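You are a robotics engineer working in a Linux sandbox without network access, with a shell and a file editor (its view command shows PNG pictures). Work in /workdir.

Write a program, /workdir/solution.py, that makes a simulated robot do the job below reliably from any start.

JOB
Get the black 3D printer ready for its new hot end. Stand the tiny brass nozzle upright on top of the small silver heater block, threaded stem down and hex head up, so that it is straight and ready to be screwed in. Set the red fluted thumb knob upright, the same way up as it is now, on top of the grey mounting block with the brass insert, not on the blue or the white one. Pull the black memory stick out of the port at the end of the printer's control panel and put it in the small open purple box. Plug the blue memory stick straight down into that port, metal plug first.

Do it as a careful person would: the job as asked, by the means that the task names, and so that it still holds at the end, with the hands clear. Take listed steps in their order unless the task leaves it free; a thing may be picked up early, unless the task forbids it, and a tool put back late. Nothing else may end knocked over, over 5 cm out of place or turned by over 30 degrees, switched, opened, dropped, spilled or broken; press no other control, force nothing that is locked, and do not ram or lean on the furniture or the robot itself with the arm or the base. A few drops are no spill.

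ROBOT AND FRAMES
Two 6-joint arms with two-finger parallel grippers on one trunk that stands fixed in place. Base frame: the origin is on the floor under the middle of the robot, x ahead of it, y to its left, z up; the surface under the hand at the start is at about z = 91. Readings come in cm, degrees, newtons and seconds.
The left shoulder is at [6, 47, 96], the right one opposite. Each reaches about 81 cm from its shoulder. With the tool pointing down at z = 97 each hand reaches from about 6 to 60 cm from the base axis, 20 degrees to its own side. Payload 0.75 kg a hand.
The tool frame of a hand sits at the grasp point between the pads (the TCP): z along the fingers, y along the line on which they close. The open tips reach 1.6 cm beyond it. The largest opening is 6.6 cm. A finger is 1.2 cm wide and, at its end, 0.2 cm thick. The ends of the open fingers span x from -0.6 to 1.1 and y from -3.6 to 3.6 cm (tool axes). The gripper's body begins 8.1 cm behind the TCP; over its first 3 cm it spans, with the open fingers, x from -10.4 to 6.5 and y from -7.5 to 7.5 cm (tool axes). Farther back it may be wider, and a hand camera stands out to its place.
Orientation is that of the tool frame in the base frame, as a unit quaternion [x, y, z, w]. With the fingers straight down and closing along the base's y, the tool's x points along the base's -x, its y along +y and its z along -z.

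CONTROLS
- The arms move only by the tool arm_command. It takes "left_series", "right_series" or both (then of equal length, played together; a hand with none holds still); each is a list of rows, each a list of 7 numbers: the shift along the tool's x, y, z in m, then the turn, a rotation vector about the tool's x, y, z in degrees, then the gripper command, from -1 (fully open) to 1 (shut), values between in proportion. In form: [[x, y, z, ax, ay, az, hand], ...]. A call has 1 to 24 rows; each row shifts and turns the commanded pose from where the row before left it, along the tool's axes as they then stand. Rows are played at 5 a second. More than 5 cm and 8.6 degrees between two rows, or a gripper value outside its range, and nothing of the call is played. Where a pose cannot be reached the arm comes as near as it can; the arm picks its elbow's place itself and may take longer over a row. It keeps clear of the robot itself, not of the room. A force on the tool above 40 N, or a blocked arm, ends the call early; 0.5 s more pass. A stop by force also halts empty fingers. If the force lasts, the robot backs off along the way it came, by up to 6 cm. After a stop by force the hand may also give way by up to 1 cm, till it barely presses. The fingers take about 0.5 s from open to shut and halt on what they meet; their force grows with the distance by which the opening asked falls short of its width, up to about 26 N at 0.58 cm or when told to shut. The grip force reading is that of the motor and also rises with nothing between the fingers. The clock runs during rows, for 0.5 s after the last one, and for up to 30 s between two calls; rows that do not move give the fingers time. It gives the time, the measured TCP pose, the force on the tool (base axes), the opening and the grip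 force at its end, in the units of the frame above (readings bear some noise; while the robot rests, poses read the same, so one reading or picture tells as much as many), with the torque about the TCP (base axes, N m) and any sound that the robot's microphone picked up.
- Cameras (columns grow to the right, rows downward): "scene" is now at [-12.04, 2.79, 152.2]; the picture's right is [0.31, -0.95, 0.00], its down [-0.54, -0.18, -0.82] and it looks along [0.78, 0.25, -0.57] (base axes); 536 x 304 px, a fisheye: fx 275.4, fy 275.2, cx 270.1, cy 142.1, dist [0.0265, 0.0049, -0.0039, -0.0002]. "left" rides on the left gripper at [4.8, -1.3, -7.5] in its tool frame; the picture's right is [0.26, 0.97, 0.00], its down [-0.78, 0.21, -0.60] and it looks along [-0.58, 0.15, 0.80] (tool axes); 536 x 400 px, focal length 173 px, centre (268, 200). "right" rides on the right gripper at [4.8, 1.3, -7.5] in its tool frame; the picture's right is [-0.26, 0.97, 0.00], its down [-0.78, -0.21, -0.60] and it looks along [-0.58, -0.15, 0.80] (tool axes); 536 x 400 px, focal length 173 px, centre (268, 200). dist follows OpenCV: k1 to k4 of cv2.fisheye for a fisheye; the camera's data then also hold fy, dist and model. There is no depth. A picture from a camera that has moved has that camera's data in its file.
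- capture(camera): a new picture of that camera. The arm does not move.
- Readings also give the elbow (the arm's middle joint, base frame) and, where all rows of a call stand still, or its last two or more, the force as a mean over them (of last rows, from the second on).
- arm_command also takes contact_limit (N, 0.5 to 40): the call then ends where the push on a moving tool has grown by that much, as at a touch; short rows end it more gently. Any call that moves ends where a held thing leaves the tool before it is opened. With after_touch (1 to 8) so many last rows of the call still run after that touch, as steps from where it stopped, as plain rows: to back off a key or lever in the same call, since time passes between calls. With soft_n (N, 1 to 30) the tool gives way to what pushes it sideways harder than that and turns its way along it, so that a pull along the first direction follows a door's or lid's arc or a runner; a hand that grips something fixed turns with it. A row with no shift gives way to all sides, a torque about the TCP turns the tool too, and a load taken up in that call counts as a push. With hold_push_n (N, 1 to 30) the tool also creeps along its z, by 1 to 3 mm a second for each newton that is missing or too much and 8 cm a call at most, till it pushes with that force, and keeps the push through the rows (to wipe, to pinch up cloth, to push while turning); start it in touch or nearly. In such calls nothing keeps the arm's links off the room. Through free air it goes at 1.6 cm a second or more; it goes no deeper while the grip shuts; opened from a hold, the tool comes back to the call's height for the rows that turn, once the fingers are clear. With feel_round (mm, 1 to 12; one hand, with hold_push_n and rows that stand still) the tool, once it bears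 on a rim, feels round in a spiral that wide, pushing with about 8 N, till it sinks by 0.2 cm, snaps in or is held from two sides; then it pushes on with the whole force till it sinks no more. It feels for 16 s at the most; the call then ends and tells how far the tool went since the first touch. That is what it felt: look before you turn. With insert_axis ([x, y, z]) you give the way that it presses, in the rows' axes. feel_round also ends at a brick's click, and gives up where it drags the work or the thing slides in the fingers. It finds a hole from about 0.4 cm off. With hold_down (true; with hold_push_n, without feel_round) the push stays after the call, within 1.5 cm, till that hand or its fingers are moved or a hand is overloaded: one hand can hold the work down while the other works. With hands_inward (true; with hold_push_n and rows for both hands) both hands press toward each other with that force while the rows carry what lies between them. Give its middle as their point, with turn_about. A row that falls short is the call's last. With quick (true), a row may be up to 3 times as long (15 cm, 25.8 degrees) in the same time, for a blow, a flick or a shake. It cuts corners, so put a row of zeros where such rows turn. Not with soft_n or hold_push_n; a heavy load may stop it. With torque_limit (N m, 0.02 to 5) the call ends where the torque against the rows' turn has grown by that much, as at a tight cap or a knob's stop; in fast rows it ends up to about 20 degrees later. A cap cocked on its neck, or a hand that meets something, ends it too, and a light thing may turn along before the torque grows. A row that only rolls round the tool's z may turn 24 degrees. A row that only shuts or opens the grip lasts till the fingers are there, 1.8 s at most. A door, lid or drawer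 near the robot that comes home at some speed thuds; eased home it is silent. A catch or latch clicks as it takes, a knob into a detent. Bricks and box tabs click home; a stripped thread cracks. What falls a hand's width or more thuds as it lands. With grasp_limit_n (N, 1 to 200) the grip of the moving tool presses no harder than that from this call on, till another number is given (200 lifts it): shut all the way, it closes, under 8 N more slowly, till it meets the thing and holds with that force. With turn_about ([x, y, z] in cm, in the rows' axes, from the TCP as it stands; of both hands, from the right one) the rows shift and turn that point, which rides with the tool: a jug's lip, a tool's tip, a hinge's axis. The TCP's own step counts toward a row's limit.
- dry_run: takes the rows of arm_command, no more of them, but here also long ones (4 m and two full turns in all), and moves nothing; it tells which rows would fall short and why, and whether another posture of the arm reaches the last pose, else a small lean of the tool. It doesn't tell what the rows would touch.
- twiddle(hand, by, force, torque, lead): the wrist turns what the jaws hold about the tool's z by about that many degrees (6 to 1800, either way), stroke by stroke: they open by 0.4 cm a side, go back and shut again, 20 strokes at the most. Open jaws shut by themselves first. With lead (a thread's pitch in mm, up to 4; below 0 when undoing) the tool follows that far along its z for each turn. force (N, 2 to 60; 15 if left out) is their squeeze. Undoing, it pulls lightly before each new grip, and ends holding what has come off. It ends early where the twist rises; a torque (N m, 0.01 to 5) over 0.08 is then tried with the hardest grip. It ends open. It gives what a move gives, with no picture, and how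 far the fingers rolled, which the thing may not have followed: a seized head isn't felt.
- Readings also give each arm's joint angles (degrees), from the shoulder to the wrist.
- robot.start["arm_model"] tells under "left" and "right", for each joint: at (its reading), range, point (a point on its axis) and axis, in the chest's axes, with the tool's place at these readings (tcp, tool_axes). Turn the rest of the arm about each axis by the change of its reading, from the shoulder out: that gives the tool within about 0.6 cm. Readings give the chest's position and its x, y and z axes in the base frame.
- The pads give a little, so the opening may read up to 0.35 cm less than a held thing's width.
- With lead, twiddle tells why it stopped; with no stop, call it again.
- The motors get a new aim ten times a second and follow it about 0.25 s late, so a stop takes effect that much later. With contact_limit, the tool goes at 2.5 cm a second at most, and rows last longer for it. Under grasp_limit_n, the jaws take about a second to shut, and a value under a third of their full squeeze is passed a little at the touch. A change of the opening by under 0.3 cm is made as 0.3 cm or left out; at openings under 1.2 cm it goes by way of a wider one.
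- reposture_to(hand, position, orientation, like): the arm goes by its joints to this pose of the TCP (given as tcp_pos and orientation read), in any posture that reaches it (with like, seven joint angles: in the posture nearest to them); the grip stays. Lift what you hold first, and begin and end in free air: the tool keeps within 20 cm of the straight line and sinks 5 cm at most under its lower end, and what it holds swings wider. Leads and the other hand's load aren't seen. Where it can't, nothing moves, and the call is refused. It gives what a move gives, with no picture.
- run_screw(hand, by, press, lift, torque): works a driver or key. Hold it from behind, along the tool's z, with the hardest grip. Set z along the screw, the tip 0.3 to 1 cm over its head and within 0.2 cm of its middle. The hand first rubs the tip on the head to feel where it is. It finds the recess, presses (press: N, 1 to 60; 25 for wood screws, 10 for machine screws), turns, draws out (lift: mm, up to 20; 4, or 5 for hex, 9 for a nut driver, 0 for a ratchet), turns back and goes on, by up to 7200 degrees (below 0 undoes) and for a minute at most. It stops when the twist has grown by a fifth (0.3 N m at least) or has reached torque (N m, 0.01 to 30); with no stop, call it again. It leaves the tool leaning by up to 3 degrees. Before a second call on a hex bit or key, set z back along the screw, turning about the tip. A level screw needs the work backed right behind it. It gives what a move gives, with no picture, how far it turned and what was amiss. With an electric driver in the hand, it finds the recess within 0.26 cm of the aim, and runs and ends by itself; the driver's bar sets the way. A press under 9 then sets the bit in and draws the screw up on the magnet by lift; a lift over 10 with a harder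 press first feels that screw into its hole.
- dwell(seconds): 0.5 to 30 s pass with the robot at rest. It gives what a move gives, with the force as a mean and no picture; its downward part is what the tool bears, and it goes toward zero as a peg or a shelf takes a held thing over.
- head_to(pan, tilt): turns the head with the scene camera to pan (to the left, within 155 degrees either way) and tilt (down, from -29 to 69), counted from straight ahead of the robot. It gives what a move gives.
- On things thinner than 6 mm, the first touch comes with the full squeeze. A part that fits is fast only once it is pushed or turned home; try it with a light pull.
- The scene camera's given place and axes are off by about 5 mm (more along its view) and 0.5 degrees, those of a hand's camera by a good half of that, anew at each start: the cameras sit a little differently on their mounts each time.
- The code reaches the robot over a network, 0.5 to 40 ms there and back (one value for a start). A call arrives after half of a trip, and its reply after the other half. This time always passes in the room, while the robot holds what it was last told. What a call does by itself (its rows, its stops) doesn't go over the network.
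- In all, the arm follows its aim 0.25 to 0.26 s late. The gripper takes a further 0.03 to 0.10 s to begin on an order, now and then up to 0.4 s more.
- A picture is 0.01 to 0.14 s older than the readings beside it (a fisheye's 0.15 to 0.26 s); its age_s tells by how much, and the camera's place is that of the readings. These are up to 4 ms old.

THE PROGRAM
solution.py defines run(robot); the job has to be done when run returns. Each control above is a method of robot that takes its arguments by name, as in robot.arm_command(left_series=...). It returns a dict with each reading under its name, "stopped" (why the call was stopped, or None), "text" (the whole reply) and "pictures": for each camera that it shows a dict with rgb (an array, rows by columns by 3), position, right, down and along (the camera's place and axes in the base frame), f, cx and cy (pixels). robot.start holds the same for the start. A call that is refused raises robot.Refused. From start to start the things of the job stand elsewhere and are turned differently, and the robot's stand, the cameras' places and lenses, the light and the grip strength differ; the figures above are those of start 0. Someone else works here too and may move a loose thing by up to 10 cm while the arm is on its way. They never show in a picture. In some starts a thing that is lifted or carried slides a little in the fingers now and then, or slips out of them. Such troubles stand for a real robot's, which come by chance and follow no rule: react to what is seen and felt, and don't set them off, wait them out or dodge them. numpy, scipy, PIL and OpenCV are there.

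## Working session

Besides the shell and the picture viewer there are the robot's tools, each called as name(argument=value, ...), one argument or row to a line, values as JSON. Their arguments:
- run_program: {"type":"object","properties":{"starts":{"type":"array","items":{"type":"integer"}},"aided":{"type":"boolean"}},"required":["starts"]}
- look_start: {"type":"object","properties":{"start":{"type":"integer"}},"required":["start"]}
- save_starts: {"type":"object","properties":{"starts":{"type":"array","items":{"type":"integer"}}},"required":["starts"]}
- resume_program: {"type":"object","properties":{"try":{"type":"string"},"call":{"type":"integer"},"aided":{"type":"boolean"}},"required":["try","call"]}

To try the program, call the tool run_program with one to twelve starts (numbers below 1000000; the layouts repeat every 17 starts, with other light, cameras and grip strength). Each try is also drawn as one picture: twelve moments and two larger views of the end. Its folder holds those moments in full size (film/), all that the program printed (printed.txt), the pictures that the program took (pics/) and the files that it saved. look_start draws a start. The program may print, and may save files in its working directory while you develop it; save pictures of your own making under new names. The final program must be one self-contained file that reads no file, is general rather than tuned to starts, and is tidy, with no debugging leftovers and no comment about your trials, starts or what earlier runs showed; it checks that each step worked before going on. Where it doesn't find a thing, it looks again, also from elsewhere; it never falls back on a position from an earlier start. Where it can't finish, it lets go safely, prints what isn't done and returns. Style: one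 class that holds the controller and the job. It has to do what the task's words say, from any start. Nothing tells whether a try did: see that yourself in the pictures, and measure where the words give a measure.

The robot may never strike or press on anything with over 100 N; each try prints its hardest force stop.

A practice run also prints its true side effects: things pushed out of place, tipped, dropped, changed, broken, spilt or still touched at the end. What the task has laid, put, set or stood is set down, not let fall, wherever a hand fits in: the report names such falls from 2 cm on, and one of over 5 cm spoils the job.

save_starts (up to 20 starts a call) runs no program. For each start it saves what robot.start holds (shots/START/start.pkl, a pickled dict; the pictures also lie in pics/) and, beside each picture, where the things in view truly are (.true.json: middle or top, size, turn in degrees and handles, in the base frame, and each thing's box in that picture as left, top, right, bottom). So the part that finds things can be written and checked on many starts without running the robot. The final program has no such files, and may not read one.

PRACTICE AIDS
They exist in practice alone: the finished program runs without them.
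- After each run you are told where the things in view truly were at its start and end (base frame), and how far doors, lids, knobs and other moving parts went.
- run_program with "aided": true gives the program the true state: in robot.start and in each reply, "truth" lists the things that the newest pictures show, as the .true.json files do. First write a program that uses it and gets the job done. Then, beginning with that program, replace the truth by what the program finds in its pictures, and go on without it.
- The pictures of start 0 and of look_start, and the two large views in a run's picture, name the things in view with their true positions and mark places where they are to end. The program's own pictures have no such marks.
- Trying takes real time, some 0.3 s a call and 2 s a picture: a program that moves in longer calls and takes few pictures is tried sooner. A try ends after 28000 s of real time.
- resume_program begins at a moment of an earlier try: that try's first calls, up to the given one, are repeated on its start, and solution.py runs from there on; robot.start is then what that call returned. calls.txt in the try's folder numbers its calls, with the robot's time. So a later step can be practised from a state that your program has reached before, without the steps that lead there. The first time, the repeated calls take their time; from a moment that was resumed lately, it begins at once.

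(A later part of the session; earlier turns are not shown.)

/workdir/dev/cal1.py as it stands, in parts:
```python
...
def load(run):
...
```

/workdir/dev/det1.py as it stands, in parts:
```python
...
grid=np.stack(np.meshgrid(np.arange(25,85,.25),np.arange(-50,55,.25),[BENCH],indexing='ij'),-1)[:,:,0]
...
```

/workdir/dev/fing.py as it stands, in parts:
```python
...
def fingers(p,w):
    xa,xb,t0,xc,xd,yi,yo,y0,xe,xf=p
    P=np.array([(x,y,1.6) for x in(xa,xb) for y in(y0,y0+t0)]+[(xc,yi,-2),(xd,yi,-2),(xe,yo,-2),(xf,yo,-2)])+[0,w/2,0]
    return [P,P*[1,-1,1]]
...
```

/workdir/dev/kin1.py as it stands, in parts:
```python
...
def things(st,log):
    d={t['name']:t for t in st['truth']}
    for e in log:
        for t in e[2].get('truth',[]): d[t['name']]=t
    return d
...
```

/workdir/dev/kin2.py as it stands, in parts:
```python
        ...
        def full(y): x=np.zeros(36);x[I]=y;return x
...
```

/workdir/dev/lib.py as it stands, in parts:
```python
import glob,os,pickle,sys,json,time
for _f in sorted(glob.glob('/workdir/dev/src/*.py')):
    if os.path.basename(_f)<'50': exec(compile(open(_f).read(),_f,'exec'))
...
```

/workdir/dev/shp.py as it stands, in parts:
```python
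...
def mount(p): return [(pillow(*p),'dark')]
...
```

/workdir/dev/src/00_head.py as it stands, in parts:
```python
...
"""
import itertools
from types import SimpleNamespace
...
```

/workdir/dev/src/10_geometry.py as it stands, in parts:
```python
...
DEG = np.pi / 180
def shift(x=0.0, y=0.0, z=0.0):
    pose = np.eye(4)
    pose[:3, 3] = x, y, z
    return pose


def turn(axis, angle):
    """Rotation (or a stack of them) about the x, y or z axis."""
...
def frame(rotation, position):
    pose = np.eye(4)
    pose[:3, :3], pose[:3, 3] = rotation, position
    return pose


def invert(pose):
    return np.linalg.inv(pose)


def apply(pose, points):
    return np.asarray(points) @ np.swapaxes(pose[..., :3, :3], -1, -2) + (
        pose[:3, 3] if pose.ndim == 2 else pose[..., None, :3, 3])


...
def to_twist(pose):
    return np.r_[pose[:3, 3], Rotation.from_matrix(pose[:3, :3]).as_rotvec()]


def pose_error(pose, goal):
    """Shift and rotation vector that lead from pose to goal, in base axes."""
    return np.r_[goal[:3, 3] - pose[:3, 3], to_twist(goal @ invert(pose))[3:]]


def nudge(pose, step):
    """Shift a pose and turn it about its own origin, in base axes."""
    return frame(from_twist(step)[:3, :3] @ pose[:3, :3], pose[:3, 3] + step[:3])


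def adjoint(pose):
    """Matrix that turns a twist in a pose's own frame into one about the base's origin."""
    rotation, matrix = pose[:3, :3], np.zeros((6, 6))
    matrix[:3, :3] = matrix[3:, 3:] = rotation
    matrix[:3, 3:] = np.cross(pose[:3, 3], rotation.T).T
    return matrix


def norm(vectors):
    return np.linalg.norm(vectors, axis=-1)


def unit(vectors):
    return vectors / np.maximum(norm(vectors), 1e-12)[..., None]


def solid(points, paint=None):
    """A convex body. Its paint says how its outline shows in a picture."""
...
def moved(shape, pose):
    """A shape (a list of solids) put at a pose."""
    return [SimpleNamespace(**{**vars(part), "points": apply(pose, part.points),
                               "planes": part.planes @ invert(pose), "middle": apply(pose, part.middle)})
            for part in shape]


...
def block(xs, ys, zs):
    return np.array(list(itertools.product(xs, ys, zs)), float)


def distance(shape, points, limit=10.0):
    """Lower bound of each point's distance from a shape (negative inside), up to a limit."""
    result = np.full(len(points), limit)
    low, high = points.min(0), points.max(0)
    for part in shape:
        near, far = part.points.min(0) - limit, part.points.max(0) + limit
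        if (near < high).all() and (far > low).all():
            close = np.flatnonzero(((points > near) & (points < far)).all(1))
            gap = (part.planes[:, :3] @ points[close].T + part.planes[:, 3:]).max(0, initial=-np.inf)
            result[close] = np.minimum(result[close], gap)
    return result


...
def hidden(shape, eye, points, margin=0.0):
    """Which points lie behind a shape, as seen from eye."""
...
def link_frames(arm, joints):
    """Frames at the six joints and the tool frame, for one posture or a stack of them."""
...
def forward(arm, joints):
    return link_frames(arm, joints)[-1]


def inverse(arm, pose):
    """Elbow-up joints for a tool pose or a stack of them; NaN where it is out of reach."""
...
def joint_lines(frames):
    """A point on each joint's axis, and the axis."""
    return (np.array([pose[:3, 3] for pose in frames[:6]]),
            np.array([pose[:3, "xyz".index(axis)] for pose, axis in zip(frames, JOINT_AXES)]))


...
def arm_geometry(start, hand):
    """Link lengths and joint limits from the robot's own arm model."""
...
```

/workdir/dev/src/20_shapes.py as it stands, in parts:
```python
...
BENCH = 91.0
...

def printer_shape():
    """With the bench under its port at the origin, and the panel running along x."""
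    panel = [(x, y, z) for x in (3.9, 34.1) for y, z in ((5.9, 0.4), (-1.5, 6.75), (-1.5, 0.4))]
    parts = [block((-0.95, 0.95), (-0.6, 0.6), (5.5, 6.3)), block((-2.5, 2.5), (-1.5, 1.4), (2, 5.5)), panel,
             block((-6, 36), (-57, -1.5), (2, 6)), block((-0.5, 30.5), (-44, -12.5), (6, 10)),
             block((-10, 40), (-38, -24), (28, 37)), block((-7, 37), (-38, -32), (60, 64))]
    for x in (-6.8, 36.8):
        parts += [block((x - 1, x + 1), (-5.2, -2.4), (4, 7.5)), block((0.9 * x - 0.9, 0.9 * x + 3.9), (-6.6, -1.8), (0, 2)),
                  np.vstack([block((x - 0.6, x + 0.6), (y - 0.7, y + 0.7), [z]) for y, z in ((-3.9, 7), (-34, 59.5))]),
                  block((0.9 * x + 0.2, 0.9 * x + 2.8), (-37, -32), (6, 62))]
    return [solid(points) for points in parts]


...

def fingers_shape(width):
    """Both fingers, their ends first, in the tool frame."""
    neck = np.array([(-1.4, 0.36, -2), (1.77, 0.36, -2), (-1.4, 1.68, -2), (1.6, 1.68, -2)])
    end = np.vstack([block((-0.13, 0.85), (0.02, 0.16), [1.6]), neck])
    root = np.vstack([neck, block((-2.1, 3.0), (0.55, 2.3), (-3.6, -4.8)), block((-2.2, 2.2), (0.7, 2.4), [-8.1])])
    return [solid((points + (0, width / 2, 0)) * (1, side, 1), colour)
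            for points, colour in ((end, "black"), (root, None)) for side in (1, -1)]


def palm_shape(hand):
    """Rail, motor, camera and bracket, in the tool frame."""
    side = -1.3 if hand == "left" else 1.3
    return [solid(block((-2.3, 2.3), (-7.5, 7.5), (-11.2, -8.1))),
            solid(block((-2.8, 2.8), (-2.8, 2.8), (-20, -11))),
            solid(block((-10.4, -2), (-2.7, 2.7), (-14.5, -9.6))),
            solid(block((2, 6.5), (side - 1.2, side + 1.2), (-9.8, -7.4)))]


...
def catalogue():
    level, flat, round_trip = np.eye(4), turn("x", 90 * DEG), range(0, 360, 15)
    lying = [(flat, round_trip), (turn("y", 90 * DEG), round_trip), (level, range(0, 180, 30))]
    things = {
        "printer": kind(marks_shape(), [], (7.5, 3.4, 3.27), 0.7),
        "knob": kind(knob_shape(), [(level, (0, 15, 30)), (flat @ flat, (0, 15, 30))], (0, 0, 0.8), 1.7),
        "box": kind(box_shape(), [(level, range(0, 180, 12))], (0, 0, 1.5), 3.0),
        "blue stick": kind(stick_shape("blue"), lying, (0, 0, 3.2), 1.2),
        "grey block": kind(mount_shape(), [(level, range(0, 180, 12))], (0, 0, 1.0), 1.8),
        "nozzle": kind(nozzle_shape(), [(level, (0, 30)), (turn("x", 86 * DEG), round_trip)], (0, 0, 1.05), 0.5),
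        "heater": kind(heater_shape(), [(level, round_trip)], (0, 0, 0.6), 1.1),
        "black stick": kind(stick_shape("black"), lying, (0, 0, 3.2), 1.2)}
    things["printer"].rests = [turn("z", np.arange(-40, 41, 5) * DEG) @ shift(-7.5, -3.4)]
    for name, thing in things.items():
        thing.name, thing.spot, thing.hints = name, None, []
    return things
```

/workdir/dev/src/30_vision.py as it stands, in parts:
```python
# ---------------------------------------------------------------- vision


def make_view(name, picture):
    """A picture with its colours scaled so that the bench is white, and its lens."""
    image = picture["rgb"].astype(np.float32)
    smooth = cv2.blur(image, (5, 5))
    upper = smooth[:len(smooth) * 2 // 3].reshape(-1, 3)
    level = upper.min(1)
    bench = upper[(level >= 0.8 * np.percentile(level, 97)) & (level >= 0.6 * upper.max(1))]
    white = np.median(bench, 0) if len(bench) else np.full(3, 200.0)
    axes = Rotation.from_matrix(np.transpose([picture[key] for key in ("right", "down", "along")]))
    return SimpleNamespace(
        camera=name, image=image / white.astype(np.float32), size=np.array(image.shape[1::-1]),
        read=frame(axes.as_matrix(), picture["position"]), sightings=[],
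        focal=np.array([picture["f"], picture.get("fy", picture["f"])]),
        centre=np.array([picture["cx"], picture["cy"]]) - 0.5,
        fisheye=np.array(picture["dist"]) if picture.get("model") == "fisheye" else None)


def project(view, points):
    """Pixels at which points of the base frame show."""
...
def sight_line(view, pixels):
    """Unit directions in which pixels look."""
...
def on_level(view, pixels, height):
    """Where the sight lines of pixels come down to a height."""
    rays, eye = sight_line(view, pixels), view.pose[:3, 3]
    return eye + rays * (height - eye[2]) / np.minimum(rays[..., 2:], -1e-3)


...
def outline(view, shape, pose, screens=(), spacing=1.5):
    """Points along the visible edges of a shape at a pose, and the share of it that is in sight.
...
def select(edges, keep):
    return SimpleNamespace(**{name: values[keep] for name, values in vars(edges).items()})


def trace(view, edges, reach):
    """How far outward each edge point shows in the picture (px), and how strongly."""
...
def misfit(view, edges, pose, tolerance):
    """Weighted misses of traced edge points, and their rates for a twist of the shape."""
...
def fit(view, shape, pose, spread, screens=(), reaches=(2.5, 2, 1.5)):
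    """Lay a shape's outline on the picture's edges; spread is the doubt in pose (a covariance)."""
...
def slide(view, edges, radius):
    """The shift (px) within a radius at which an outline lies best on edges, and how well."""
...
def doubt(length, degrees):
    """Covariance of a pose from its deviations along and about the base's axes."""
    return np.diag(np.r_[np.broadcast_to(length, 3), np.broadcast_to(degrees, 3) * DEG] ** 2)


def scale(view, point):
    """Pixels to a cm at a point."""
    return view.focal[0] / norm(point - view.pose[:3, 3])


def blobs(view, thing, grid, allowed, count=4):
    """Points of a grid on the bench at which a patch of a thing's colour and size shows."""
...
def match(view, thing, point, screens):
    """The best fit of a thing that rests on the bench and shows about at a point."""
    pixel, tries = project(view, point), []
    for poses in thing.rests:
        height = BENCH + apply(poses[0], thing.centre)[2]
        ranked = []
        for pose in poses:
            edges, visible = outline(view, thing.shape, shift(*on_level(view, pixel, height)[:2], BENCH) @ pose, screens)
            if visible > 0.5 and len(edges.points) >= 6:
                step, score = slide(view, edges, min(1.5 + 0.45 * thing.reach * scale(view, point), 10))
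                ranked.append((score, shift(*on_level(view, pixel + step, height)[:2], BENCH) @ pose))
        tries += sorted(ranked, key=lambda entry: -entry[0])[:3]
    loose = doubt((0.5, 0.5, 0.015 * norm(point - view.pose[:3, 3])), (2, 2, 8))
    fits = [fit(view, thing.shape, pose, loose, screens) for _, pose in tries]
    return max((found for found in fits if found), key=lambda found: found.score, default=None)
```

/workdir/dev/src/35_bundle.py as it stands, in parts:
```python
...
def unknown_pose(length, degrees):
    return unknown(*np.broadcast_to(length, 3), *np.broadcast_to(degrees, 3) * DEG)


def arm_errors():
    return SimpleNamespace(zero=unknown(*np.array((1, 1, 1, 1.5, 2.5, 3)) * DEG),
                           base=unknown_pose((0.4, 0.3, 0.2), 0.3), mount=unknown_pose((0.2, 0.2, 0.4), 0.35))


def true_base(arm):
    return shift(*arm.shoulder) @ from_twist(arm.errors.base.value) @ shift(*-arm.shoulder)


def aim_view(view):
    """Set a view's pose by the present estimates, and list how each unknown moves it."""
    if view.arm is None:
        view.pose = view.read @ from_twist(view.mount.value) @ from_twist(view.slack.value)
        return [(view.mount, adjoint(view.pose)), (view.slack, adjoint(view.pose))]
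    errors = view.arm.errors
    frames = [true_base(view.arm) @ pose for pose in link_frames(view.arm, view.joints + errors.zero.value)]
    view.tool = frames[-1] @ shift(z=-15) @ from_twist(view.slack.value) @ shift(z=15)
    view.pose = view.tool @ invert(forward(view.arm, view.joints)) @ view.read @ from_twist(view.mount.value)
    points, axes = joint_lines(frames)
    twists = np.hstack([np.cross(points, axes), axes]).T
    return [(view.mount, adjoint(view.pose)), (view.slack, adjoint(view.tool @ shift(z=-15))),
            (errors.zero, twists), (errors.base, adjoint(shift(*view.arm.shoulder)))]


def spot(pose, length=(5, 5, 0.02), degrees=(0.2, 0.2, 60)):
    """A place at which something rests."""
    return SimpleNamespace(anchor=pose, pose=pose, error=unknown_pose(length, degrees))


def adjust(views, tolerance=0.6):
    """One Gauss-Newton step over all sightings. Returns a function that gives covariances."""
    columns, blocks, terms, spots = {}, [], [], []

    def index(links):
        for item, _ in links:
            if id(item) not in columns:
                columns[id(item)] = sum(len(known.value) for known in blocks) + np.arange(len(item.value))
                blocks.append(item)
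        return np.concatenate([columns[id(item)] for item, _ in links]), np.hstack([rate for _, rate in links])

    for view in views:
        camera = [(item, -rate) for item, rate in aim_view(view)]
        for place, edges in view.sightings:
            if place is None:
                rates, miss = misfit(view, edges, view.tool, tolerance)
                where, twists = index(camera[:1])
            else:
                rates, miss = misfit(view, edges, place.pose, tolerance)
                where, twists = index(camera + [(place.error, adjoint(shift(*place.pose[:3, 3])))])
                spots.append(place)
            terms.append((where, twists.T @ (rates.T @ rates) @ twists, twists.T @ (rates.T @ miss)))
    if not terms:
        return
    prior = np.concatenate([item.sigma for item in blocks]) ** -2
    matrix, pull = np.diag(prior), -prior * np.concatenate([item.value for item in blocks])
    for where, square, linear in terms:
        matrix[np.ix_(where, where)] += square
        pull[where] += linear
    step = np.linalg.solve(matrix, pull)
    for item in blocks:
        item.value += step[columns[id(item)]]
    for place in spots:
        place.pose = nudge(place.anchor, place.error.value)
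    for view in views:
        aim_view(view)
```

```bash
cd /workdir
python3 - <<'E'
p='dev/src/35_bundle.py'
s=open(p).read()
a=s.index('def spot(')
s=s[:a]+'''def spot(pose, length=(5, 5, 0.02), degrees=(0.2, 0.2, 60)):
    """A place at which something rests."""
    return SimpleNamespace(anchor=pose, pose=pose, error=unknown_pose(length, degrees))


def links_of(view, place):
    """How each unknown moves a place (or, with none, the fingers) as a view's camera sees it."""
    camera = [(item, -rate) for item, rate in view.links]
    return camera[:1] if place is None else camera + [(place.error, adjoint(shift(*place.pose[:3, 3])))]


def adjust(views, tolerance):
    """One Gauss-Newton step over all sightings. Returns the unknowns' columns and covariance."""
    columns, items, terms = {}, [], []
    for view in views:
        for place, edges in view.sightings:
            links = links_of(view, place)
            for item, _ in links:
                if id(item) not in columns:
                    columns[id(item)] = 6 * len(items) + np.arange(6)
                    items.append(item)
            rates, miss = misfit(view, edges, view.tool if place is None else place.pose, tolerance)
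            rates = rates @ np.hstack([rate for _, rate in links])
            terms.append((np.concatenate([columns[id(item)] for item, _ in links]), rates.T @ rates, rates.T @ miss))
    prior = np.ravel([item.sigma for item in items]) ** -2.0
    matrix, pull = np.diag(prior), -prior * np.ravel([item.value for item in items])
    for where, square, linear in terms:
        matrix[np.ix_(where, where)] += square
        pull[where] += linear
    covariance = np.linalg.inv(matrix)
    for item, step in zip(items, (covariance @ pull).reshape(-1, 6)):
        item.value += step
    for view in views:
        aim_view(view)
        for place, _ in view.sightings:
            if place is not None:
                place.pose = nudge(place.anchor, place.error.value)
    return SimpleNamespace(columns=columns, covariance=covariance, items=items)


def expected_doubt(estimate, view, place):
    """Covariance of a place's pose relative to a view's camera, about the place's origin."""
    to_origin = adjoint(shift(*-place.pose[:3, 3]))
    links = [(item, to_origin @ rate) for item, rate in links_of(view, place)]
    total = sum(rate * item.sigma ** 2 @ rate.T for item, rate in links if id(item) not in estimate.columns)
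    known = [(estimate.columns[id(item)], rate) for item, rate in links if id(item) in estimate.columns]
    if known:
        where, rates = (np.hstack(parts) for parts in zip(*known))
        total = total + rates @ estimate.covariance[np.ix_(where, where)] @ rates.T
    return total
'''
s=s.replace('''        return [(view.mount, adjoint(view.pose)), (view.slack, adjoint(view.pose))]''','''        view.links = [(view.mount, adjoint(view.pose)), (view.slack, adjoint(view.pose))]
        return''').replace('''    return [(view.mount, adjoint(view.pose)), (view.slack, adjoint(view.tool @ shift(z=-15))),
            (errors.zero''','''    view.links = [(view.mount, adjoint(view.pose)), (view.slack, adjoint(view.tool @ shift(z=-15))),
                  (errors.zero''').replace('''    frames = [true_base(view.arm) @ pose for pose in link_frames(view.arm, view.joints + errors.zero.value)]''','''    frames = true_frames(view.arm, view.joints)''')
s=s.replace('''def aim_view(''','''def true_frames(arm, joints):
    """Where the links and the tool truly are at these readings."""
    base = true_base(arm)
    return [base @ pose for pose in link_frames(arm, joints + arm.errors.zero.value)]


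def readings_for(arm, pose):
    """The joint readings at which the tool truly has a pose (or a stack of them)."""
    return inverse(arm, invert(true_base(arm)) @ pose) - arm.errors.zero.value


def aim_view(''')
open(p,'w').write(s)

p='dev/src/10_geometry.py'
s=open(p).read()
s=s.replace('''def distance(shape''','''def scatter(shape, spacing):
    """Points all over a shape, its corners among them."""
    points = [part.points for part in shape]
    for a, b in itertools.chain(*(itertools.combinations(part.points, 2) for part in shape)):
        points.append(np.linspace(a, b, int(2 * norm(b - a) / spacing) + 2))
    points = np.vstack(points)
    first = np.unique(np.round(points / spacing), axis=0, return_index=True)[1]
    return points[np.union1d(first, np.arange(sum(len(part.points) for part in shape)))]


def distance(shape''')
s=s.replace("def distance(shape, points, limit=10.0)","def distance(shape, points, limit=8.0)")
open(p,'w').write(s)

p='dev/src/20_shapes.py'
s=open(p).read()
s=s.replace("block((-2.1, 3.0), (0.55, 2.3), (-3.6, -4.8))","block((-2.0, 2.3), (0.5, 2.3), [-3.6]),\n                      block((-2.1, 3.0), (0.6, 2.4), (-5, -6.5))").replace("block((-2.8, 2.8), (-2.8, 2.8), (-20, -11))","block((-3, 3), (-3.4, 3.4), (-20, -11))")
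s=s.replace('''        thing.name, thing.spot, thing.hints = name, None, []''','''        thing.name, thing.spot, thing.merit, thing.seen, thing.refuted = name, None, 0.0, None, []
        thing.body = [solid(np.vstack([part.points for part in thing.shape]))]
    things["printer"].body, things["box"].body = printer_shape(), box_walls()''')
s=s.replace('''def printer_shape''','''def box_walls():
    return [solid(block((-3.6, 3.6), (side * 2.32, side * 2.6), (0, 2.56))) for side in (1, -1)] + [
        solid(block((side * 3.33, side * 3.61), (-2.6, 2.6), (0, 2.56))) for side in (1, -1)]


def printer_shape''')
s=s.replace('''def fingers_shape(width):
    """Both fingers, their ends first, in the tool frame."""''','''@functools.lru_cache(maxsize=64)
def fingers_shape(width):
    """Both fingers, their ends first, in the tool frame."""''')
open(p,'w').write(s)
p='dev/src/00_head.py'
s=open(p).read().replace("import itertools","import functools\nimport itertools")
open(p,'w').write(s)
E
cat > dev/src/40_reach.py <<'E'
# ---------------------------------------------------------------- reach, room and grips

PAD = np.array((0.36, 0.0, 1.6))                            # middle of the fingers' ends, in the tool frame
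SLACK = np.array((0.12, 1.1, 0.25, 0.15, 0.15, 0.15)) * DEG  # half the band in which friction holds a joint
DROOP = np.array((0, 1.25, 0.2, 0, 0, 0)) * DEG             # middle of that band


def make_arm(start, hand):
    arm = arm_geometry(start, hand)
    arm.errors, arm.palm = arm_errors(), palm_shape(hand)
    arm.finger_points, arm.palm_points = scatter(fingers_shape(0.0)[::2], 0.55), scatter(arm.palm, 1.6)
    arm.play, arm.grip, arm.load = np.zeros(6), -1.0, None
    arm.home = np.array((-np.sign(arm.shoulder[1]) * 15, -35, 115, 0, 95, 0)) * DEG
    return arm


def arm_shape(arm):
    """The hand and the two long links as they stand."""
    frames = true_frames(arm, arm.joints)
    links = [moved([solid(block((-4.5, 4.5), (-4.5, 4.5), (-3, length + 3)))], frames[i])[0]
             for i, length in ((1, arm.upper), (2, arm.fore))]
    return moved(fingers_shape(round(arm.width, 2)) + arm.palm, frames[-1]) + links


def room(arm, joints, width, obstacles, floor=None):
    """The least room to spare (cm) between an arm in a posture and the obstacles."""
    frames = true_frames(arm, joints)
    finger = arm.finger_points + width / 2 * Y
    hand = np.vstack([finger, finger * (1, -1, 1), arm.palm_points])
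    links = np.vstack([np.linspace(frames[i][:3, 3], frames[i + 1][:3, 3], 11)[skip:] for i, skip in ((1, 5), (2, 1))])
    points = np.vstack([apply(frames[-1], hand), links])
    wanted = np.r_[0.1 + 0.05 * (PAD[2] - hand[:, 2]), np.full(len(links), 5.0)]
    if arm.load and floor is not None:
        carried = apply(frames[-1] @ arm.load.pose, arm.load.thing.body[0].points)
        points, wanted = np.vstack([points, carried]), np.r_[wanted, np.full(len(carried), 0.3)]
    spare = (distance(obstacles, points) - wanted).min()
    return spare if floor is None else min(spare, points[:, 2].min() - floor)


def effort(arm, poses):
    """How awkward tool poses are for an arm (inf if impossible), and the readings for them."""
    joints = readings_for(arm, poses)
    _, _, elbow, forearm, wrist, roll = np.moveaxis(joints, -1, 0) / DEG
    corners = np.vstack([part.points for part in arm.palm])
    lowest = (poses[..., 2, :3] @ corners.T).min(-1) + poses[..., 2, 3] - BENCH
    with np.errstate(invalid="ignore"):
        fine = (((joints > arm.limits[:, 0] + 5 * DEG) & (joints < arm.limits[:, 1] - 5 * DEG)).all(-1)
                & (elbow > 17) & (wrist > 14) & (lowest > 0.7))
    cost = ((np.maximum(55 - elbow, 0) / 25) ** 2 + (np.maximum(35 - wrist, 0) / 15) ** 2 + (forearm / 70) ** 2
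            + (roll / 130) ** 2 + (np.maximum(2.5 - lowest, 0) / 1.2) ** 2)
    return np.where(fine, cost, np.inf), joints


def pinch(points, yaws, leans, depth):
    """Tool poses that close about points, from every yaw and lean (degrees), with the tips depth beyond them."""
    poses = (turn("z", np.array(yaws)[:, None] * DEG) @ turn("y", (180 - np.array(leans)) * DEG)
             @ shift(*depth * Z - PAD)).reshape(-1, 4, 4)
    return np.concatenate([shift(*point) @ poses for point in points])


def choices(poses, cost=0.0, width=0.0):
    """A stack of poses, each with a cost and, for grips, the width held."""
    return SimpleNamespace(poses=poses, cost=cost + np.zeros(len(poses)), width=width + np.zeros(len(poses)))


def grips_of(name):
    """The ways to hold a thing, as tool poses in its frame."""
    if name == "nozzle":
        poses = pinch([(0, 0, 1.35)], range(0, 360, 10), range(-140, 141, 7), 0.55)
        corner = (1 - np.cos(6 * np.arctan2(poses[:, 1, 1], poses[:, 0, 1]) + np.pi)) / 2
        return choices(poses, 0.5 * corner + (np.arcsin(poses[:, 2, 0]) / DEG + 20) ** 2 / 40 ** 2, 0.85)
    if name == "knob":
        poses = pinch([(0, 0, 0.55)], range(0, 360, 15), range(-56, 57, 7), 0.35)
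        return choices(poses, (np.arcsin(poses[:, 2, 0]) / DEG + 10) ** 2 / 45 ** 2, 4.0)
    along = (4.3,) if name == "black stick" else (2.0, 3.2)
    poses = pinch([(0, 0, z) for z in along], range(0, 360, 90), range(-180, 180, 6), 0.9)
    return choices(poses, 0.0, np.where(np.abs(poses[:, 0, 1]) > 0.5, 1.8, 0.9))


def above(pose, height):
    """The tool's place on its way to or from a pose: upward and back along the fingers."""
    return shift(*height * unit(Z - pose[:3, 2])) @ pose
E
cat > dev/src/50_see.py <<'E'
# ---------------------------------------------------------------- the controller and the job


class Job:
    def __init__(self, robot):
        self.robot = robot
        self.arms = {hand: make_arm(robot.start, hand) for hand in ("left", "right")}
        self.things = catalogue()
        self.views = []
        self.estimate = SimpleNamespace(columns={})
        self.head_mount = unknown_pose((0.5, 0.5, 0.7), 0.6)
        self.grid = np.stack(np.meshgrid(np.arange(15, 85, 0.25), np.arange(-70, 70, 0.25), BENCH,
                                         indexing="ij"), -1)[:, :, 0]
        self.note(robot.start)

    def note(self, reply):
        """Take the readings of a reply."""
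        for hand, arm in self.arms.items():
            pose = frame(Rotation.from_quat(reply[f"{hand}_orientation"]).as_matrix(), reply[f"{hand}_tcp_pos"])
            arm.joints = inverse(arm, pose)
            arm.width, arm.force = reply[f"{hand}_grip_width"], np.array(reply[f"{hand}_force"])
        return reply

    def tool(self, arm):
        return true_frames(arm, arm.joints)[-1]

    def other(self, arm):
        return self.arms["left" if arm.hand == "right" else "right"]

    def bodies(self, *but):
        """The solids of everything whose place is known."""
        return [part for thing in self.things.values() if thing.spot and all(thing is not one for one in but)
                for part in moved(thing.body, thing.spot.pose)]

    # ------------------------------------------------------------ seeing

    def look(self, camera):
        return self.study(camera, self.robot.capture(camera=camera)["pictures"][camera])

    def study(self, camera, picture):
        """Find what a picture shows, and improve all estimates by it."""
        view = make_view(camera, picture)
        view.arm = arm = self.arms.get(camera)
        view.mount = arm.errors.mount if arm else self.head_mount
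        view.slack = unknown_pose(0.025, 0.06) if arm else unknown_pose(0.2, 0.2)
        view.joints = arm.joints if arm else None
        aim_view(view)
        if self.views:
            self.views[-1].image = None
        self.views.append(view)
        if arm and arm.width > 2 and not arm.load:
            self.sight_fingers(view)
        view.screens = [part for one in self.arms.values() for part in arm_shape(one)[:5 if one is arm else None]]
        for one in self.arms.values():
            if one.load:
                view.screens += moved(one.load.thing.body, self.tool(one) @ one.load.pose)
        loose = [thing for thing in self.things.values()
                 if all(not one.load or one.load.thing is not thing for one in self.arms.values())]
        for thing in loose:
            if thing.spot:
                self.track(view, thing)
        self.refine(view)
        found = [self.detect(view, thing) for thing in loose if thing.merit < SURE]
        if any(found):
            self.refine(view)
        return view

    def sight_fingers(self, view):
        """The fingers' outline tells how the camera sits on the hand."""
        first = id(view.mount) not in self.estimate.columns
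        found = fit(view, fingers_shape(round(view.arm.width, 2))[:2], view.tool, doubt(0.3, 0.3),
                    reaches=(8, 5, 3, 2, 1.5) if first else (3, 1.5))
        if found and found.support > 0.5:
            edges = select(found.edges, found.edges.points[:, 2] > -1.9)
            edges.weight *= 0.25
            view.sightings.append((None, edges))

    def screens_for(self, view, thing):
        return view.screens + self.bodies(thing)

    def track(self, view, thing):
        """Fit a thing where it is expected. One that should show and does not has lost its merit."""
        pose, screens = thing.spot.pose, self.screens_for(view, thing)
        middle, eye = apply(pose, thing.centre), view.pose[:3, 3]
        if unit(middle - eye) @ view.pose[:3, 2] < 0.45:
            return
        edges, visible = outline(view, thing.shape, pose, screens)
        if visible < 0.45 or len(edges.points) < 10:
            return
        spread, size = expected_doubt(self.estimate, view, thing.spot), scale(view, middle)
        across = view.pose[:3, :2]
        radius = min(1.5 + size * (0.1 + 3 * np.trace(across.T @ spread[:3, :3] @ across) ** 0.5), 30)
        step, _ = slide(view, edges, radius)
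        guess = shift(*eye + norm(middle - eye) * sight_line(view, project(view, middle) + step) - middle) @ pose
        found = fit(view, thing.shape, guess, 2 * spread + doubt(0.1, 1), screens)
        if found and found.score > 0.5:
            self.enter(view, thing, found)
        elif visible > 0.85 and size > 5 and thing.name != "printer":
            if thing.merit < SURE:
                thing.refuted.append(middle)
            thing.merit = 0.0

    def enter(self, view, thing, found):
        view.sightings.append((thing.spot, found.edges))
        thing.merit, thing.seen = max(thing.merit, merit(view, thing, found)), view

    def detect(self, view, thing):
        """Search a picture for a thing that lies on the bench."""
        printer, allowed = self.things["printer"], self.grid[..., 0] > 0
        if thing is not printer:
            if not printer.spot:
                return False
            x, y, _ = np.moveaxis(apply(invert(printer.spot.pose), self.grid), -1, 0)
            allowed = (((y > -1.5) & (x < 4)) | (y > 5.5) | (x < -6)) & np.any(
                [norm(self.grid - arm.shoulder) < 78 for arm in self.arms.values()], 0)
        for rival in self.things.values():
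            if rival.spot and rival.merit > 0 and rival.name not in (thing.name, "printer", "box"):
                allowed &= norm(self.grid - apply(rival.spot.pose, rival.centre) * (1, 1, 0) - BENCH * Z) > rival.reach + 0.3
        for point in thing.refuted:
            allowed &= norm((self.grid - point)[..., :2]) > 2.5
        screens = self.screens_for(view, thing)
        fits = [match(view, thing, point, screens) for point in blobs(view, thing, self.grid, allowed)]
        ranked = [(merit(view, thing, found) * 0.93 ** rank, found) for rank, found in enumerate(fits) if found]
        best, found = max(ranked, key=lambda entry: entry[0], default=(0, None))
        if best < max(thing.merit + 0.03, 0.4):
            return False
        view.sightings = [entry for entry in view.sightings if not thing.spot or entry[0] is not thing.spot]
        thing.spot, thing.merit = spot(found.rest, degrees=(0.2, 0.2, 60)), 0.0
        self.enter(view, thing, found)
        return True

    def refine(self, view):
        """Fit all unknowns to all sightings, and drop those of the new view that disagree."""
        def miss(place, edges):
            pixels = project(view, apply(view.tool if place is None else place.pose, edges.points))
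            return np.average(np.abs(((edges.pixels - pixels) * edges.normals).sum(1)), weights=edges.weight + 1e-6)

        if not view.sightings:
            return
        tolerance = max(miss(*entry) for entry in view.sightings)
        while tolerance > 1.2:
            adjust(self.views, tolerance)
            tolerance /= 2.5
        self.estimate = adjust(self.views, 0.6)
        view.sightings = [entry for entry in view.sightings if miss(*entry) < 1.0]
        for thing in self.things.values():
            if thing.seen is view and all(place is not thing.spot for place, _ in view.sightings):
                thing.seen, thing.merit = None, thing.merit if thing.name == "printer" else 0.0

E
python3 - <<'E'
p='/workdir/dev/src/30_vision.py'
s=open(p).read()
a=s.index('    fits = [fit(view, thing.shape, pose, loose')
s=s[:a]+'''    fits = [(fit(view, thing.shape, pose, loose, screens), pose) for _, pose in tries]
    found, pose = max((entry for entry in fits if entry[0]), key=lambda entry: entry[0].score, default=(None, None))
    if found:
        middle = apply(pose, thing.centre)
        place = on_level(view, project(view, apply(found.pose, thing.centre)), middle[2])
        found.rest = shift(*place) @ turn("z", pose_error(pose, found.pose)[5]) @ shift(*-middle) @ pose
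    return found


def merit(view, thing, found):
    """How far a fit can be trusted: the more, the nearer and the less hidden the thing."""
    return found.score * min(1, scale(view, found.pose[:3, 3]) / 8, 0.2 + found.visible) ** 0.4
'''
s=s.replace('''def make_view(''','''SURE = 0.74  # the merit from which a thing counts as found


def make_view(''')
s=s.replace("# ---------------------------------------------------------------- vision\n\n\nSURE","# ---------------------------------------------------------------- vision\n\nSURE")
open(p,'w').write(s)
E
cat > dev/src/60_move.py <<'E'
    # ------------------------------------------------------------ moving

    def send(self, arm, rows, **options):
        """Play rows; returns why they were stopped, if they were."""
        for first in range(0, len(rows), 24):
            series = {f"{arm.hand}_series": [[*map(float, row), arm.grip] for row in rows[first:first + 24]]}
            reply = self.note(self.robot.arm_command(**series, **options))
            if reply["stopped"]:
                return reply["stopped"]
        return None

    def follow(self, arm, path, pace=3.0, **options):
        """Go through joint readings, pace cm a row. Each joint is led by its friction band."""
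        def command(joints):
            return forward(arm, joints + arm.play * SLACK - DROOP)

        poses, start = [command(arm.joints)], arm.joints
        for goal in path:
            before = arm.play
            arm.play = np.where(np.abs(goal - start) > 0.04 * DEG, np.sign(goal - start), before)
            if arm.play[1] != before[1]:
                poses.append(command(start))
            share = np.linspace(0, 1, 9)[:, None]
            probes = command(start + share * (goal - start))
            steps = np.array([to_twist(invert(a) @ b) for a, b in zip(probes, probes[1:])])
            count = int(8 * max(norm(steps[:, :3]).max() / pace, norm(steps[:, 3:]).max() / (2.2 * pace * DEG))) + 1
            poses += list(command(start + np.linspace(0, 1, count + 1)[1:, None] * (goal - start)))
            start = goal
        rows = [to_twist(invert(a) @ b) / np.repeat((100, DEG), 3) for a, b in zip(poses, poses[1:])]
        return self.send(arm, rows + [np.zeros(6)], **options)

    def glide(self, arm, goal, pace=1.2, **options):
        """Move the tool along a straight line."""
        start = self.tool(arm)
        error = pose_error(start, goal)
        count = int(max(norm(error[:3]) / 2.5, norm(error[3:]) / (10 * DEG))) + 1
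        path = readings_for(arm, np.array([nudge(start, error * (k + 1) / count) for k in range(count)]))
        if np.isnan(path).any():
            raise RuntimeError("the way is out of reach")
        return self.follow(arm, path, pace, **options)

    def settle(self, arm, goal, tolerance=0.06, point=PAD):
        """Bring a point of the tool to where it is at a goal pose, without lifting the shoulder by a hair."""
        for _ in range(6):
            error = pose_error(self.tool(arm) @ shift(*point), goal @ shift(*point))
            if norm(error[:3]) < tolerance and norm(error[3:]) < 1.5 * DEG:
                break
            frames = true_frames(arm, arm.joints)
            centres, axes = joint_lines(frames)
            weights = np.repeat((1, 2.0), 3)
            rates = weights[:, None] * np.hstack([np.cross(axes, apply(frames[-1], point) - centres), axes]).T
            step = np.linalg.lstsq(rates, weights * error, rcond=1e-3)[0]
            if -0.5 * DEG < step[1] * arm.play[1] < 0:
                step = np.linalg.lstsq(rates * (1, 0, 1, 1, 1, 1), weights * error, rcond=1e-3)[0]
            self.follow(arm, [arm.joints + step], 0.6)

    def open_to(self, arm, width):
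        arm.grip = float(np.clip(1 - width / 3.3, -1, 1))
        self.send(arm, [np.zeros(6)] * 2)

    def route(self, arm, goal):
        """The shortest of some ways to a posture that leave room all along, or else the roomiest."""
        def lifted(joints, degrees):
            return joints - degrees * DEG * np.array((0, 1, 0, 0, 0, 0))

        def tucked(joints):
            return np.r_[joints[0], arm.home[1:5], joints[5]]

        def drawn_in(joints):
            return joints + np.array((0, -22, 22, 0, 0, 0)) * DEG

        start, obstacles = arm.joints, self.bodies() + arm_shape(self.other(arm))
        spare = functools.partial(room, arm, width=arm.width, obstacles=obstacles, floor=BENCH + 1.5)
        ends = [(true_frames(arm, joints)[-1], spare(joints)) for joints in (start, goal)]
        leaving = [[], [lifted(start, 5)], [lifted(start, 12)], [drawn_in(start)], [drawn_in(start), tucked(start)],
                   [lifted(start, 8), tucked(start)]]
        arriving = [[], [lifted(goal, 5)], [lifted(goal, 12)], [drawn_in(goal)], [tucked(goal), drawn_in(goal)],
                    [tucked(goal), lifted(goal, 8)]]
        ways = [np.array([start] + out + back + [goal]) for out in leaving for back in arriving]
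        ways = [way for way in ways if ((way[1:] > arm.limits[:, 0]) & (way[1:] < arm.limits[:, 1])).all()]
        best, best_score = None, -np.inf
        for way in sorted(ways, key=lambda way: np.abs(np.diff(way[:, :3], axis=0)).sum()):
            score = 0.0
            for a, b in zip(way, way[1:]):
                count = int((np.abs(b - a) * (60, 60, 40, 20, 22, 10)).sum() / 2.5) + 2
                for joints in np.linspace(a, b, count)[1:]:
                    if score <= best_score:
                        break
                    pose = true_frames(arm, joints)[-1]
                    wanted = min(2.0, *(end + 0.15 * norm(pose_error(pose, near) * (1, 1, 1, 10, 10, 10)) - 0.3
                                        for near, end in ends))
                    score = min(score, spare(joints) - wanted)
            if score > best_score:
                best, best_score = way[1:], score
            if score >= 0:
                break
        return best if best_score > -1.5 else None

    def travel(self, arm, joints):
        way = self.route(arm, joints)
        if way is None and norm(self.other(arm).joints - self.other(arm).home) > 0.2 and not self.other(arm).load:
            self.park(self.other(arm))
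            way = self.route(arm, joints)
        if way is None:
            raise RuntimeError("there is no clear way")
        if self.follow(arm, way):
            raise RuntimeError("the arm met something")

    def park(self, arm):
        if norm(arm.joints - arm.home) > 0.2:
            way = self.route(arm, arm.home)
            if way is None or self.follow(arm, way):
                raise RuntimeError("the arm cannot withdraw")

    def view_from(self, point, arms, height, yaw=0.0, lean=20.0):
        """Look at a point from about height cm, with the hand turned and leaning about as wished."""
        options = []
        for arm in arms:
            bearing = np.arctan2(*(point - arm.shoulder)[1::-1]) / DEG
            yaws, leans = np.arange(-90, 91, 15), np.arange(0, 61, 10)
            wish = (((yaws[:, None] - yaw) / 30) ** 2 + ((leans - lean) / 20) ** 2).ravel()
            for extra in (0, 4, 9):
                cost, joints = effort(arm, pinch([point], bearing + yaws, leans, -height - extra))
                options += [(c + extra / 4, arm, q) for c, q in zip(cost + wish, joints) if np.isfinite(c)]
        obstacles, solids = self.bodies(), self.bodies(*(t for t in self.things.values() if t.name != "printer"))
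        for _, arm, joints in sorted(options, key=lambda option: option[0])[:120]:
            eye = apply(true_frames(arm, joints)[-1], (4.8, 0, -7.5))
            if room(arm, joints, 6.6, obstacles, BENCH + 3) > 1.5 and not hidden(solids, eye, point[None])[0]:
                if distance(arm_shape(self.other(arm)), np.linspace(eye, point, 8), 20).min() < 14:
                    self.park(self.other(arm))
                self.travel(arm, joints)
                return self.look(arm.hand)
        return None

E
cat > dev/src/80_job.py <<'E'
    # ------------------------------------------------------------ the job

    def survey(self):
        """Find the printer, then look the bench over from above; this also calibrates both arms."""
        printer, black = self.things["printer"], self.things["black stick"]
        black.merit = 1.0
        for camera in ("scene", "left", "right"):
            self.study(camera, self.robot.start["pictures"][camera])
        for pan in (0, -25, 25):
            if printer.merit < 0.5:
                self.note(self.robot.head_to(pan=pan, tilt=40))
                self.look("scene")
        if not printer.spot:
            raise RuntimeError("the printer is not in sight")
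        for arm in self.arms.values():
            self.park(arm)
        self.note(self.robot.head_to(pan=0, tilt=42))
        self.look("scene")
        for hand, x, y, height, yaw in (("right", 0, 5, 15, -20), ("right", -3, 14, 17, 35),
                                        ("left", 5, 11, 17, 0), ("left", -4, 24, 15, 40), ("left", 8, 27, 15, -35)):
            self.view_from(apply(printer.spot.pose, (x, y, 1)), [self.arms[hand]], height, yaw)

    def run(self):
        self.survey()
E
cat > dev/src/90_main.py <<'E'


def run(robot):
    Job(robot).run()
E
cat > dev/debug.py <<'E'


# ======== DEV ONLY ========
import pickle, time, traceback
np.set_printoptions(linewidth=200, suppress=True, precision=2)
TN = {'brass nozzle':'nozzle','heater block':'heater','red fluted knob':'knob','grey mounting block':'grey block','purple project box':'box','blue memory stick':'blue stick','black memory stick':'black stick','printer one stick port':'printer'}
LOG = []; TRUTH = {}; TXT = open('log.txt', 'w')
def say(*a):
    print('[%d]' % len(LOG), *a, file=TXT); TXT.flush()
class Spy:
    def __init__(s, r): s.r = r; s.start = r.start; s.Refused = r.Refused; s.t = 0; s.clock = 0; s.tr(r.start)
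    def tr(s, r):
        for t in r.get('truth', []):
            if t['name'] in TN: TRUTH[TN[t['name']]] = t
    def __getattr__(s, n):
        def f(**k):
            t = time.time(); r = getattr(s.r, n)(**k); s.t += time.time() - t; s.tr(r); s.clock = r.get('clock', s.clock)
            LOG.append((n, k, r))
            if r.get('stopped') or 'reach' in r.get('text', '') and n != 'dry_run': say('STOP', r['stopped'], r['text'][:160].split('\n')[0])
            return r
        return f
def terr(th, pose=None):
    t = TRUTH.get(th.name)
    if not t or (pose is None and not th.spot): return ''
    P = th.spot.pose if pose is None else pose
    if th.name == 'printer': return str((P[:2, 3] - t['top'][:2]).round(2))
    return str((apply(P, (0, 0, {'nozzle': 1., 'knob': 1., 'grey block': 1., 'heater': .55, 'box': 1.3}.get(th.name, 2.6))) - t['centre']).round(2))
def wrap(name, after=None, before=None):
    f = getattr(Job, name, None)
    if f is None: return
    def g(self, *a, **k):
        if before: before(self, *a, **k)
        r = f(self, *a, **k)
        if after: after(self, r, *a, **k)
        return r
    setattr(Job, name, g)
wrap('study', lambda s, v, *a: say('view', v.camera, 'F' * any(p is None for p, _ in v.sightings), ' '.join('%s%s%.2f%s' % (t.name[:4], '*' if t.seen is v else '-', t.merit, terr(t) if t.seen is v else '') for t in s.things.values() if t.spot)))
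#HOOKS
def run(robot):
    spy = Spy(robot); t = time.time(); c = time.process_time(); job = Job(spy)
    try:
        (globals().get('experiment') or Job.run)(job)
    except Exception:
        traceback.print_exc(); say(traceback.format_exc())
    finally:
        print('calls %d pics %d clock %.0f real %.0f cpu %.0f' % (len(LOG), len(job.views), spy.clock, time.time() - t, time.process_time() - c))
        for h, a in job.arms.items(): say(h, 'zero', a.errors.zero.value / DEG, 'base', a.errors.base.value * [1, 1, 1, 57, 57, 57], 'mount', a.errors.mount.value * [1, 1, 1, 57, 57, 57])
        say('final', ' '.join('%s %.2f %s' % (t.name, t.merit, terr(t)) for t in job.things.values()))
        for _, _, r in LOG:
            for p in r.get('pictures', {}).values(): p['rgb'] = cv2.imencode('.png', p['rgb'])[1]
        pickle.dump((robot.start, LOG), open('log.pkl', 'wb'))
E
cat > dev/build.sh <<'E'
#!/bin/bash
# build.sh            -> final solution.py ; build.sh dev [experiment.py] -> with logging
cd /workdir
python3 - "$@" <<'P'
import glob,sys
fs=sorted(glob.glob('dev/src/*.py')); out=''
for f in fs:
    t=open(f).read(); n=int(f.split('/')[-1][:2])
    out+=t+('\n' if n==0 else '\n\n' if n<50 else '')
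if len(sys.argv)>1:
    d=open('dev/debug.py').read()
    import os
    h=open('dev/hooks.py').read() if os.path.exists('dev/hooks.py') else ''
    out+=d.replace('#HOOKS',h+(open(sys.argv[2]).read() if len(sys.argv)>2 else ''))
open('solution.py','w').write(out); compile(out,'solution.py','exec'); print(len(out.split('\n')),'lines')
P
E
chmod +x dev/build.sh; dev/build.sh dev
cat > /tmp/a.py <<'E'
exec(open('/workdir/dev/lib.py').read())
class Fake:
    def __init__(s,st): s.start=st
for s in(0,5,9,14):
    st=pickle.load(open(f'shots/{s}/start.pkl','rb')); j=Job(Fake(st)); j.things['black stick'].merit=1; t=time.time()
    for c in('scene','left','right'): j.study(c,st['pictures'][c])
    print(s,'%.1f'%(time.time()-t),[(t.name,round(t.merit,2),apply(t.spot.pose,t.centre)[:2].round(1).tolist()) for t in j.things.values() if t.spot])
    for a in j.arms.values():
        t=time.time(); w=j.route(a,a.home); print('  ',a.hand,'%.1f'%(time.time()-t),None if w is None else len(w),room(a,a.joints,6.6,j.bodies()),forward(a,a.home)[:3,3],len(a.finger_points),len(a.palm_points))
E
python3 /tmp/a.py
```

```text
1154 lines
0 3.3 [('printer', np.float64(0.59), [53.8, -6.0]), ('knob', np.float64(0.7), [42.5, 6.0]), ('box', np.float64(0.78), [33.1, 1.6]), ('blue stick', np.float64(0.69), [46.6, 22.4]), ('grey block', np.float64(0.71), [55.5, 24.4]), ('nozzle', np.float64(0.57), [48.0, -7.1]), ('heater', np.float64(0.51), [55.5, 23.1])]
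   left 0.0 1 3.0 [ 19.28  43.43 106.37] 492 270
   right 0.0 2 -3.3269359371275335 [ 19.26 -43.46 106.37] 492 270
5 3.5 [('printer', np.float64(0.62), [58.3, -31.5]), ('knob', np.float64(0.72), [40.2, -5.4]), ('box', np.float64(0.76), [39.3, -35.1]), ('blue stick', np.float64(0.54), [50.7, -3.1]), ('grey block', np.float64(0.65), [63.8, -11.2]), ('nozzle', np.float64(0.73), [35.8, -15.1]), ('heater', np.float64(0.41), [64.8, -27.2])]
   left 0.0 3 3.0 [ 19.29  43.43 106.37] 492 270
   right 0.0 1 3.0 [ 19.29 -43.45 106.37] 492 270
9 1.3 [('printer', np.float64(0.57), [58.0, -9.2]), ('knob', np.float64(0.54), [37.0, 13.7]), ('box', np.float64(0.7), [38.4, -17.4]), ('grey block', np.float64(0.7), [58.9, 1.6]), ('nozzle', np.float64(0.51), [48.6, -0.3])]
   left 0.0 1 3.0 [ 19.28  43.41 106.37] 492 270
   right 0.1 1 3.0 [ 19.28 -43.47 106.38] 492 270
14 1.3 [('printer', np.float64(0.63), [54.0, -27.5]), ('knob', np.float64(0.76), [37.3, -14.2]), ('box', np.float64(0.78), [41.6, -24.5]), ('grey block', np.float64(0.63), [60.5, -15.5]), ('nozzle', np.float64(0.75), [36.5, -6.4]), ('heater', np.float64(0.62), [61.5, -21.4])]
   left 0.0 1 3.0 [ 19.27  43.45 106.37] 492 270
   right 0.0 1 3.0 [ 19.27 -43.43 106.36] 492 270
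```

```bash
cd /workdir
python3 - <<'E'
p='dev/src/40_reach.py'
s=open(p).read().replace("* 15, -35, 115, 0, 95, 0","* 15, -28, 106, 0, 100, 0")
s=s.replace("PAD = np","SEAT = shift(z=5.5)                                         # a plugged stick, in the printer's frame\nPAD = np")
open(p,'w').write(s)
p='dev/src/50_see.py'
s=open(p).read()
a=s.index("        for rival in self.things.values():\n            if rival.spot and rival.merit > 0"); b=s.index("        for point in thing.refuted")
s=s[:a]+s[b:]
s=s.replace('''        ranked = [(merit(view, thing, found) * 0.93 ** rank, found) for rank, found in enumerate(fits) if found]
        best, found = max(ranked, key=lambda entry: entry[0], default=(0, None))
        if best < max(thing.merit + 0.03, 0.4):
            return False
''','''        fits = [found for found in fits if found
                and all(rival.merit < merit(view, thing, found) - 0.1 for rival in self.rivals(thing, found.rest))]
        ranked = [(merit(view, thing, found) * 0.93 ** rank, found) for rank, found in enumerate(fits)]
        best, found = max(ranked, key=lambda entry: entry[0], default=(0, None))
        if best < max(thing.merit + 0.03, 0.4):
            return False
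        for rival in self.rivals(thing, found.rest):
            rival.spot, rival.merit = None, 0.0
''')
s=s.replace('''    def refine(self, view):''','''    def rivals(self, thing, pose):
        """The other things that are believed to lie where a thing would at a pose."""
        return [rival for rival in self.things.values()
                if rival.spot and rival is not thing and not {rival.name, thing.name} & {"printer", "box"}
                and norm((apply(rival.spot.pose, rival.centre) - apply(pose, thing.centre))[:2])
                < max(rival.reach, thing.reach) + 0.4]

    def refine(self, view):''')
open(p,'w').write(s)
p='dev/src/80_job.py'
s=open(p).read().replace("        black.merit = 1.0\n","        black.merit, printer.body = 1.0, printer.body + moved(black.body, SEAT)\n")
open(p,'w').write(s)
E
dev/build.sh dev
```

```text
1163 lines
```

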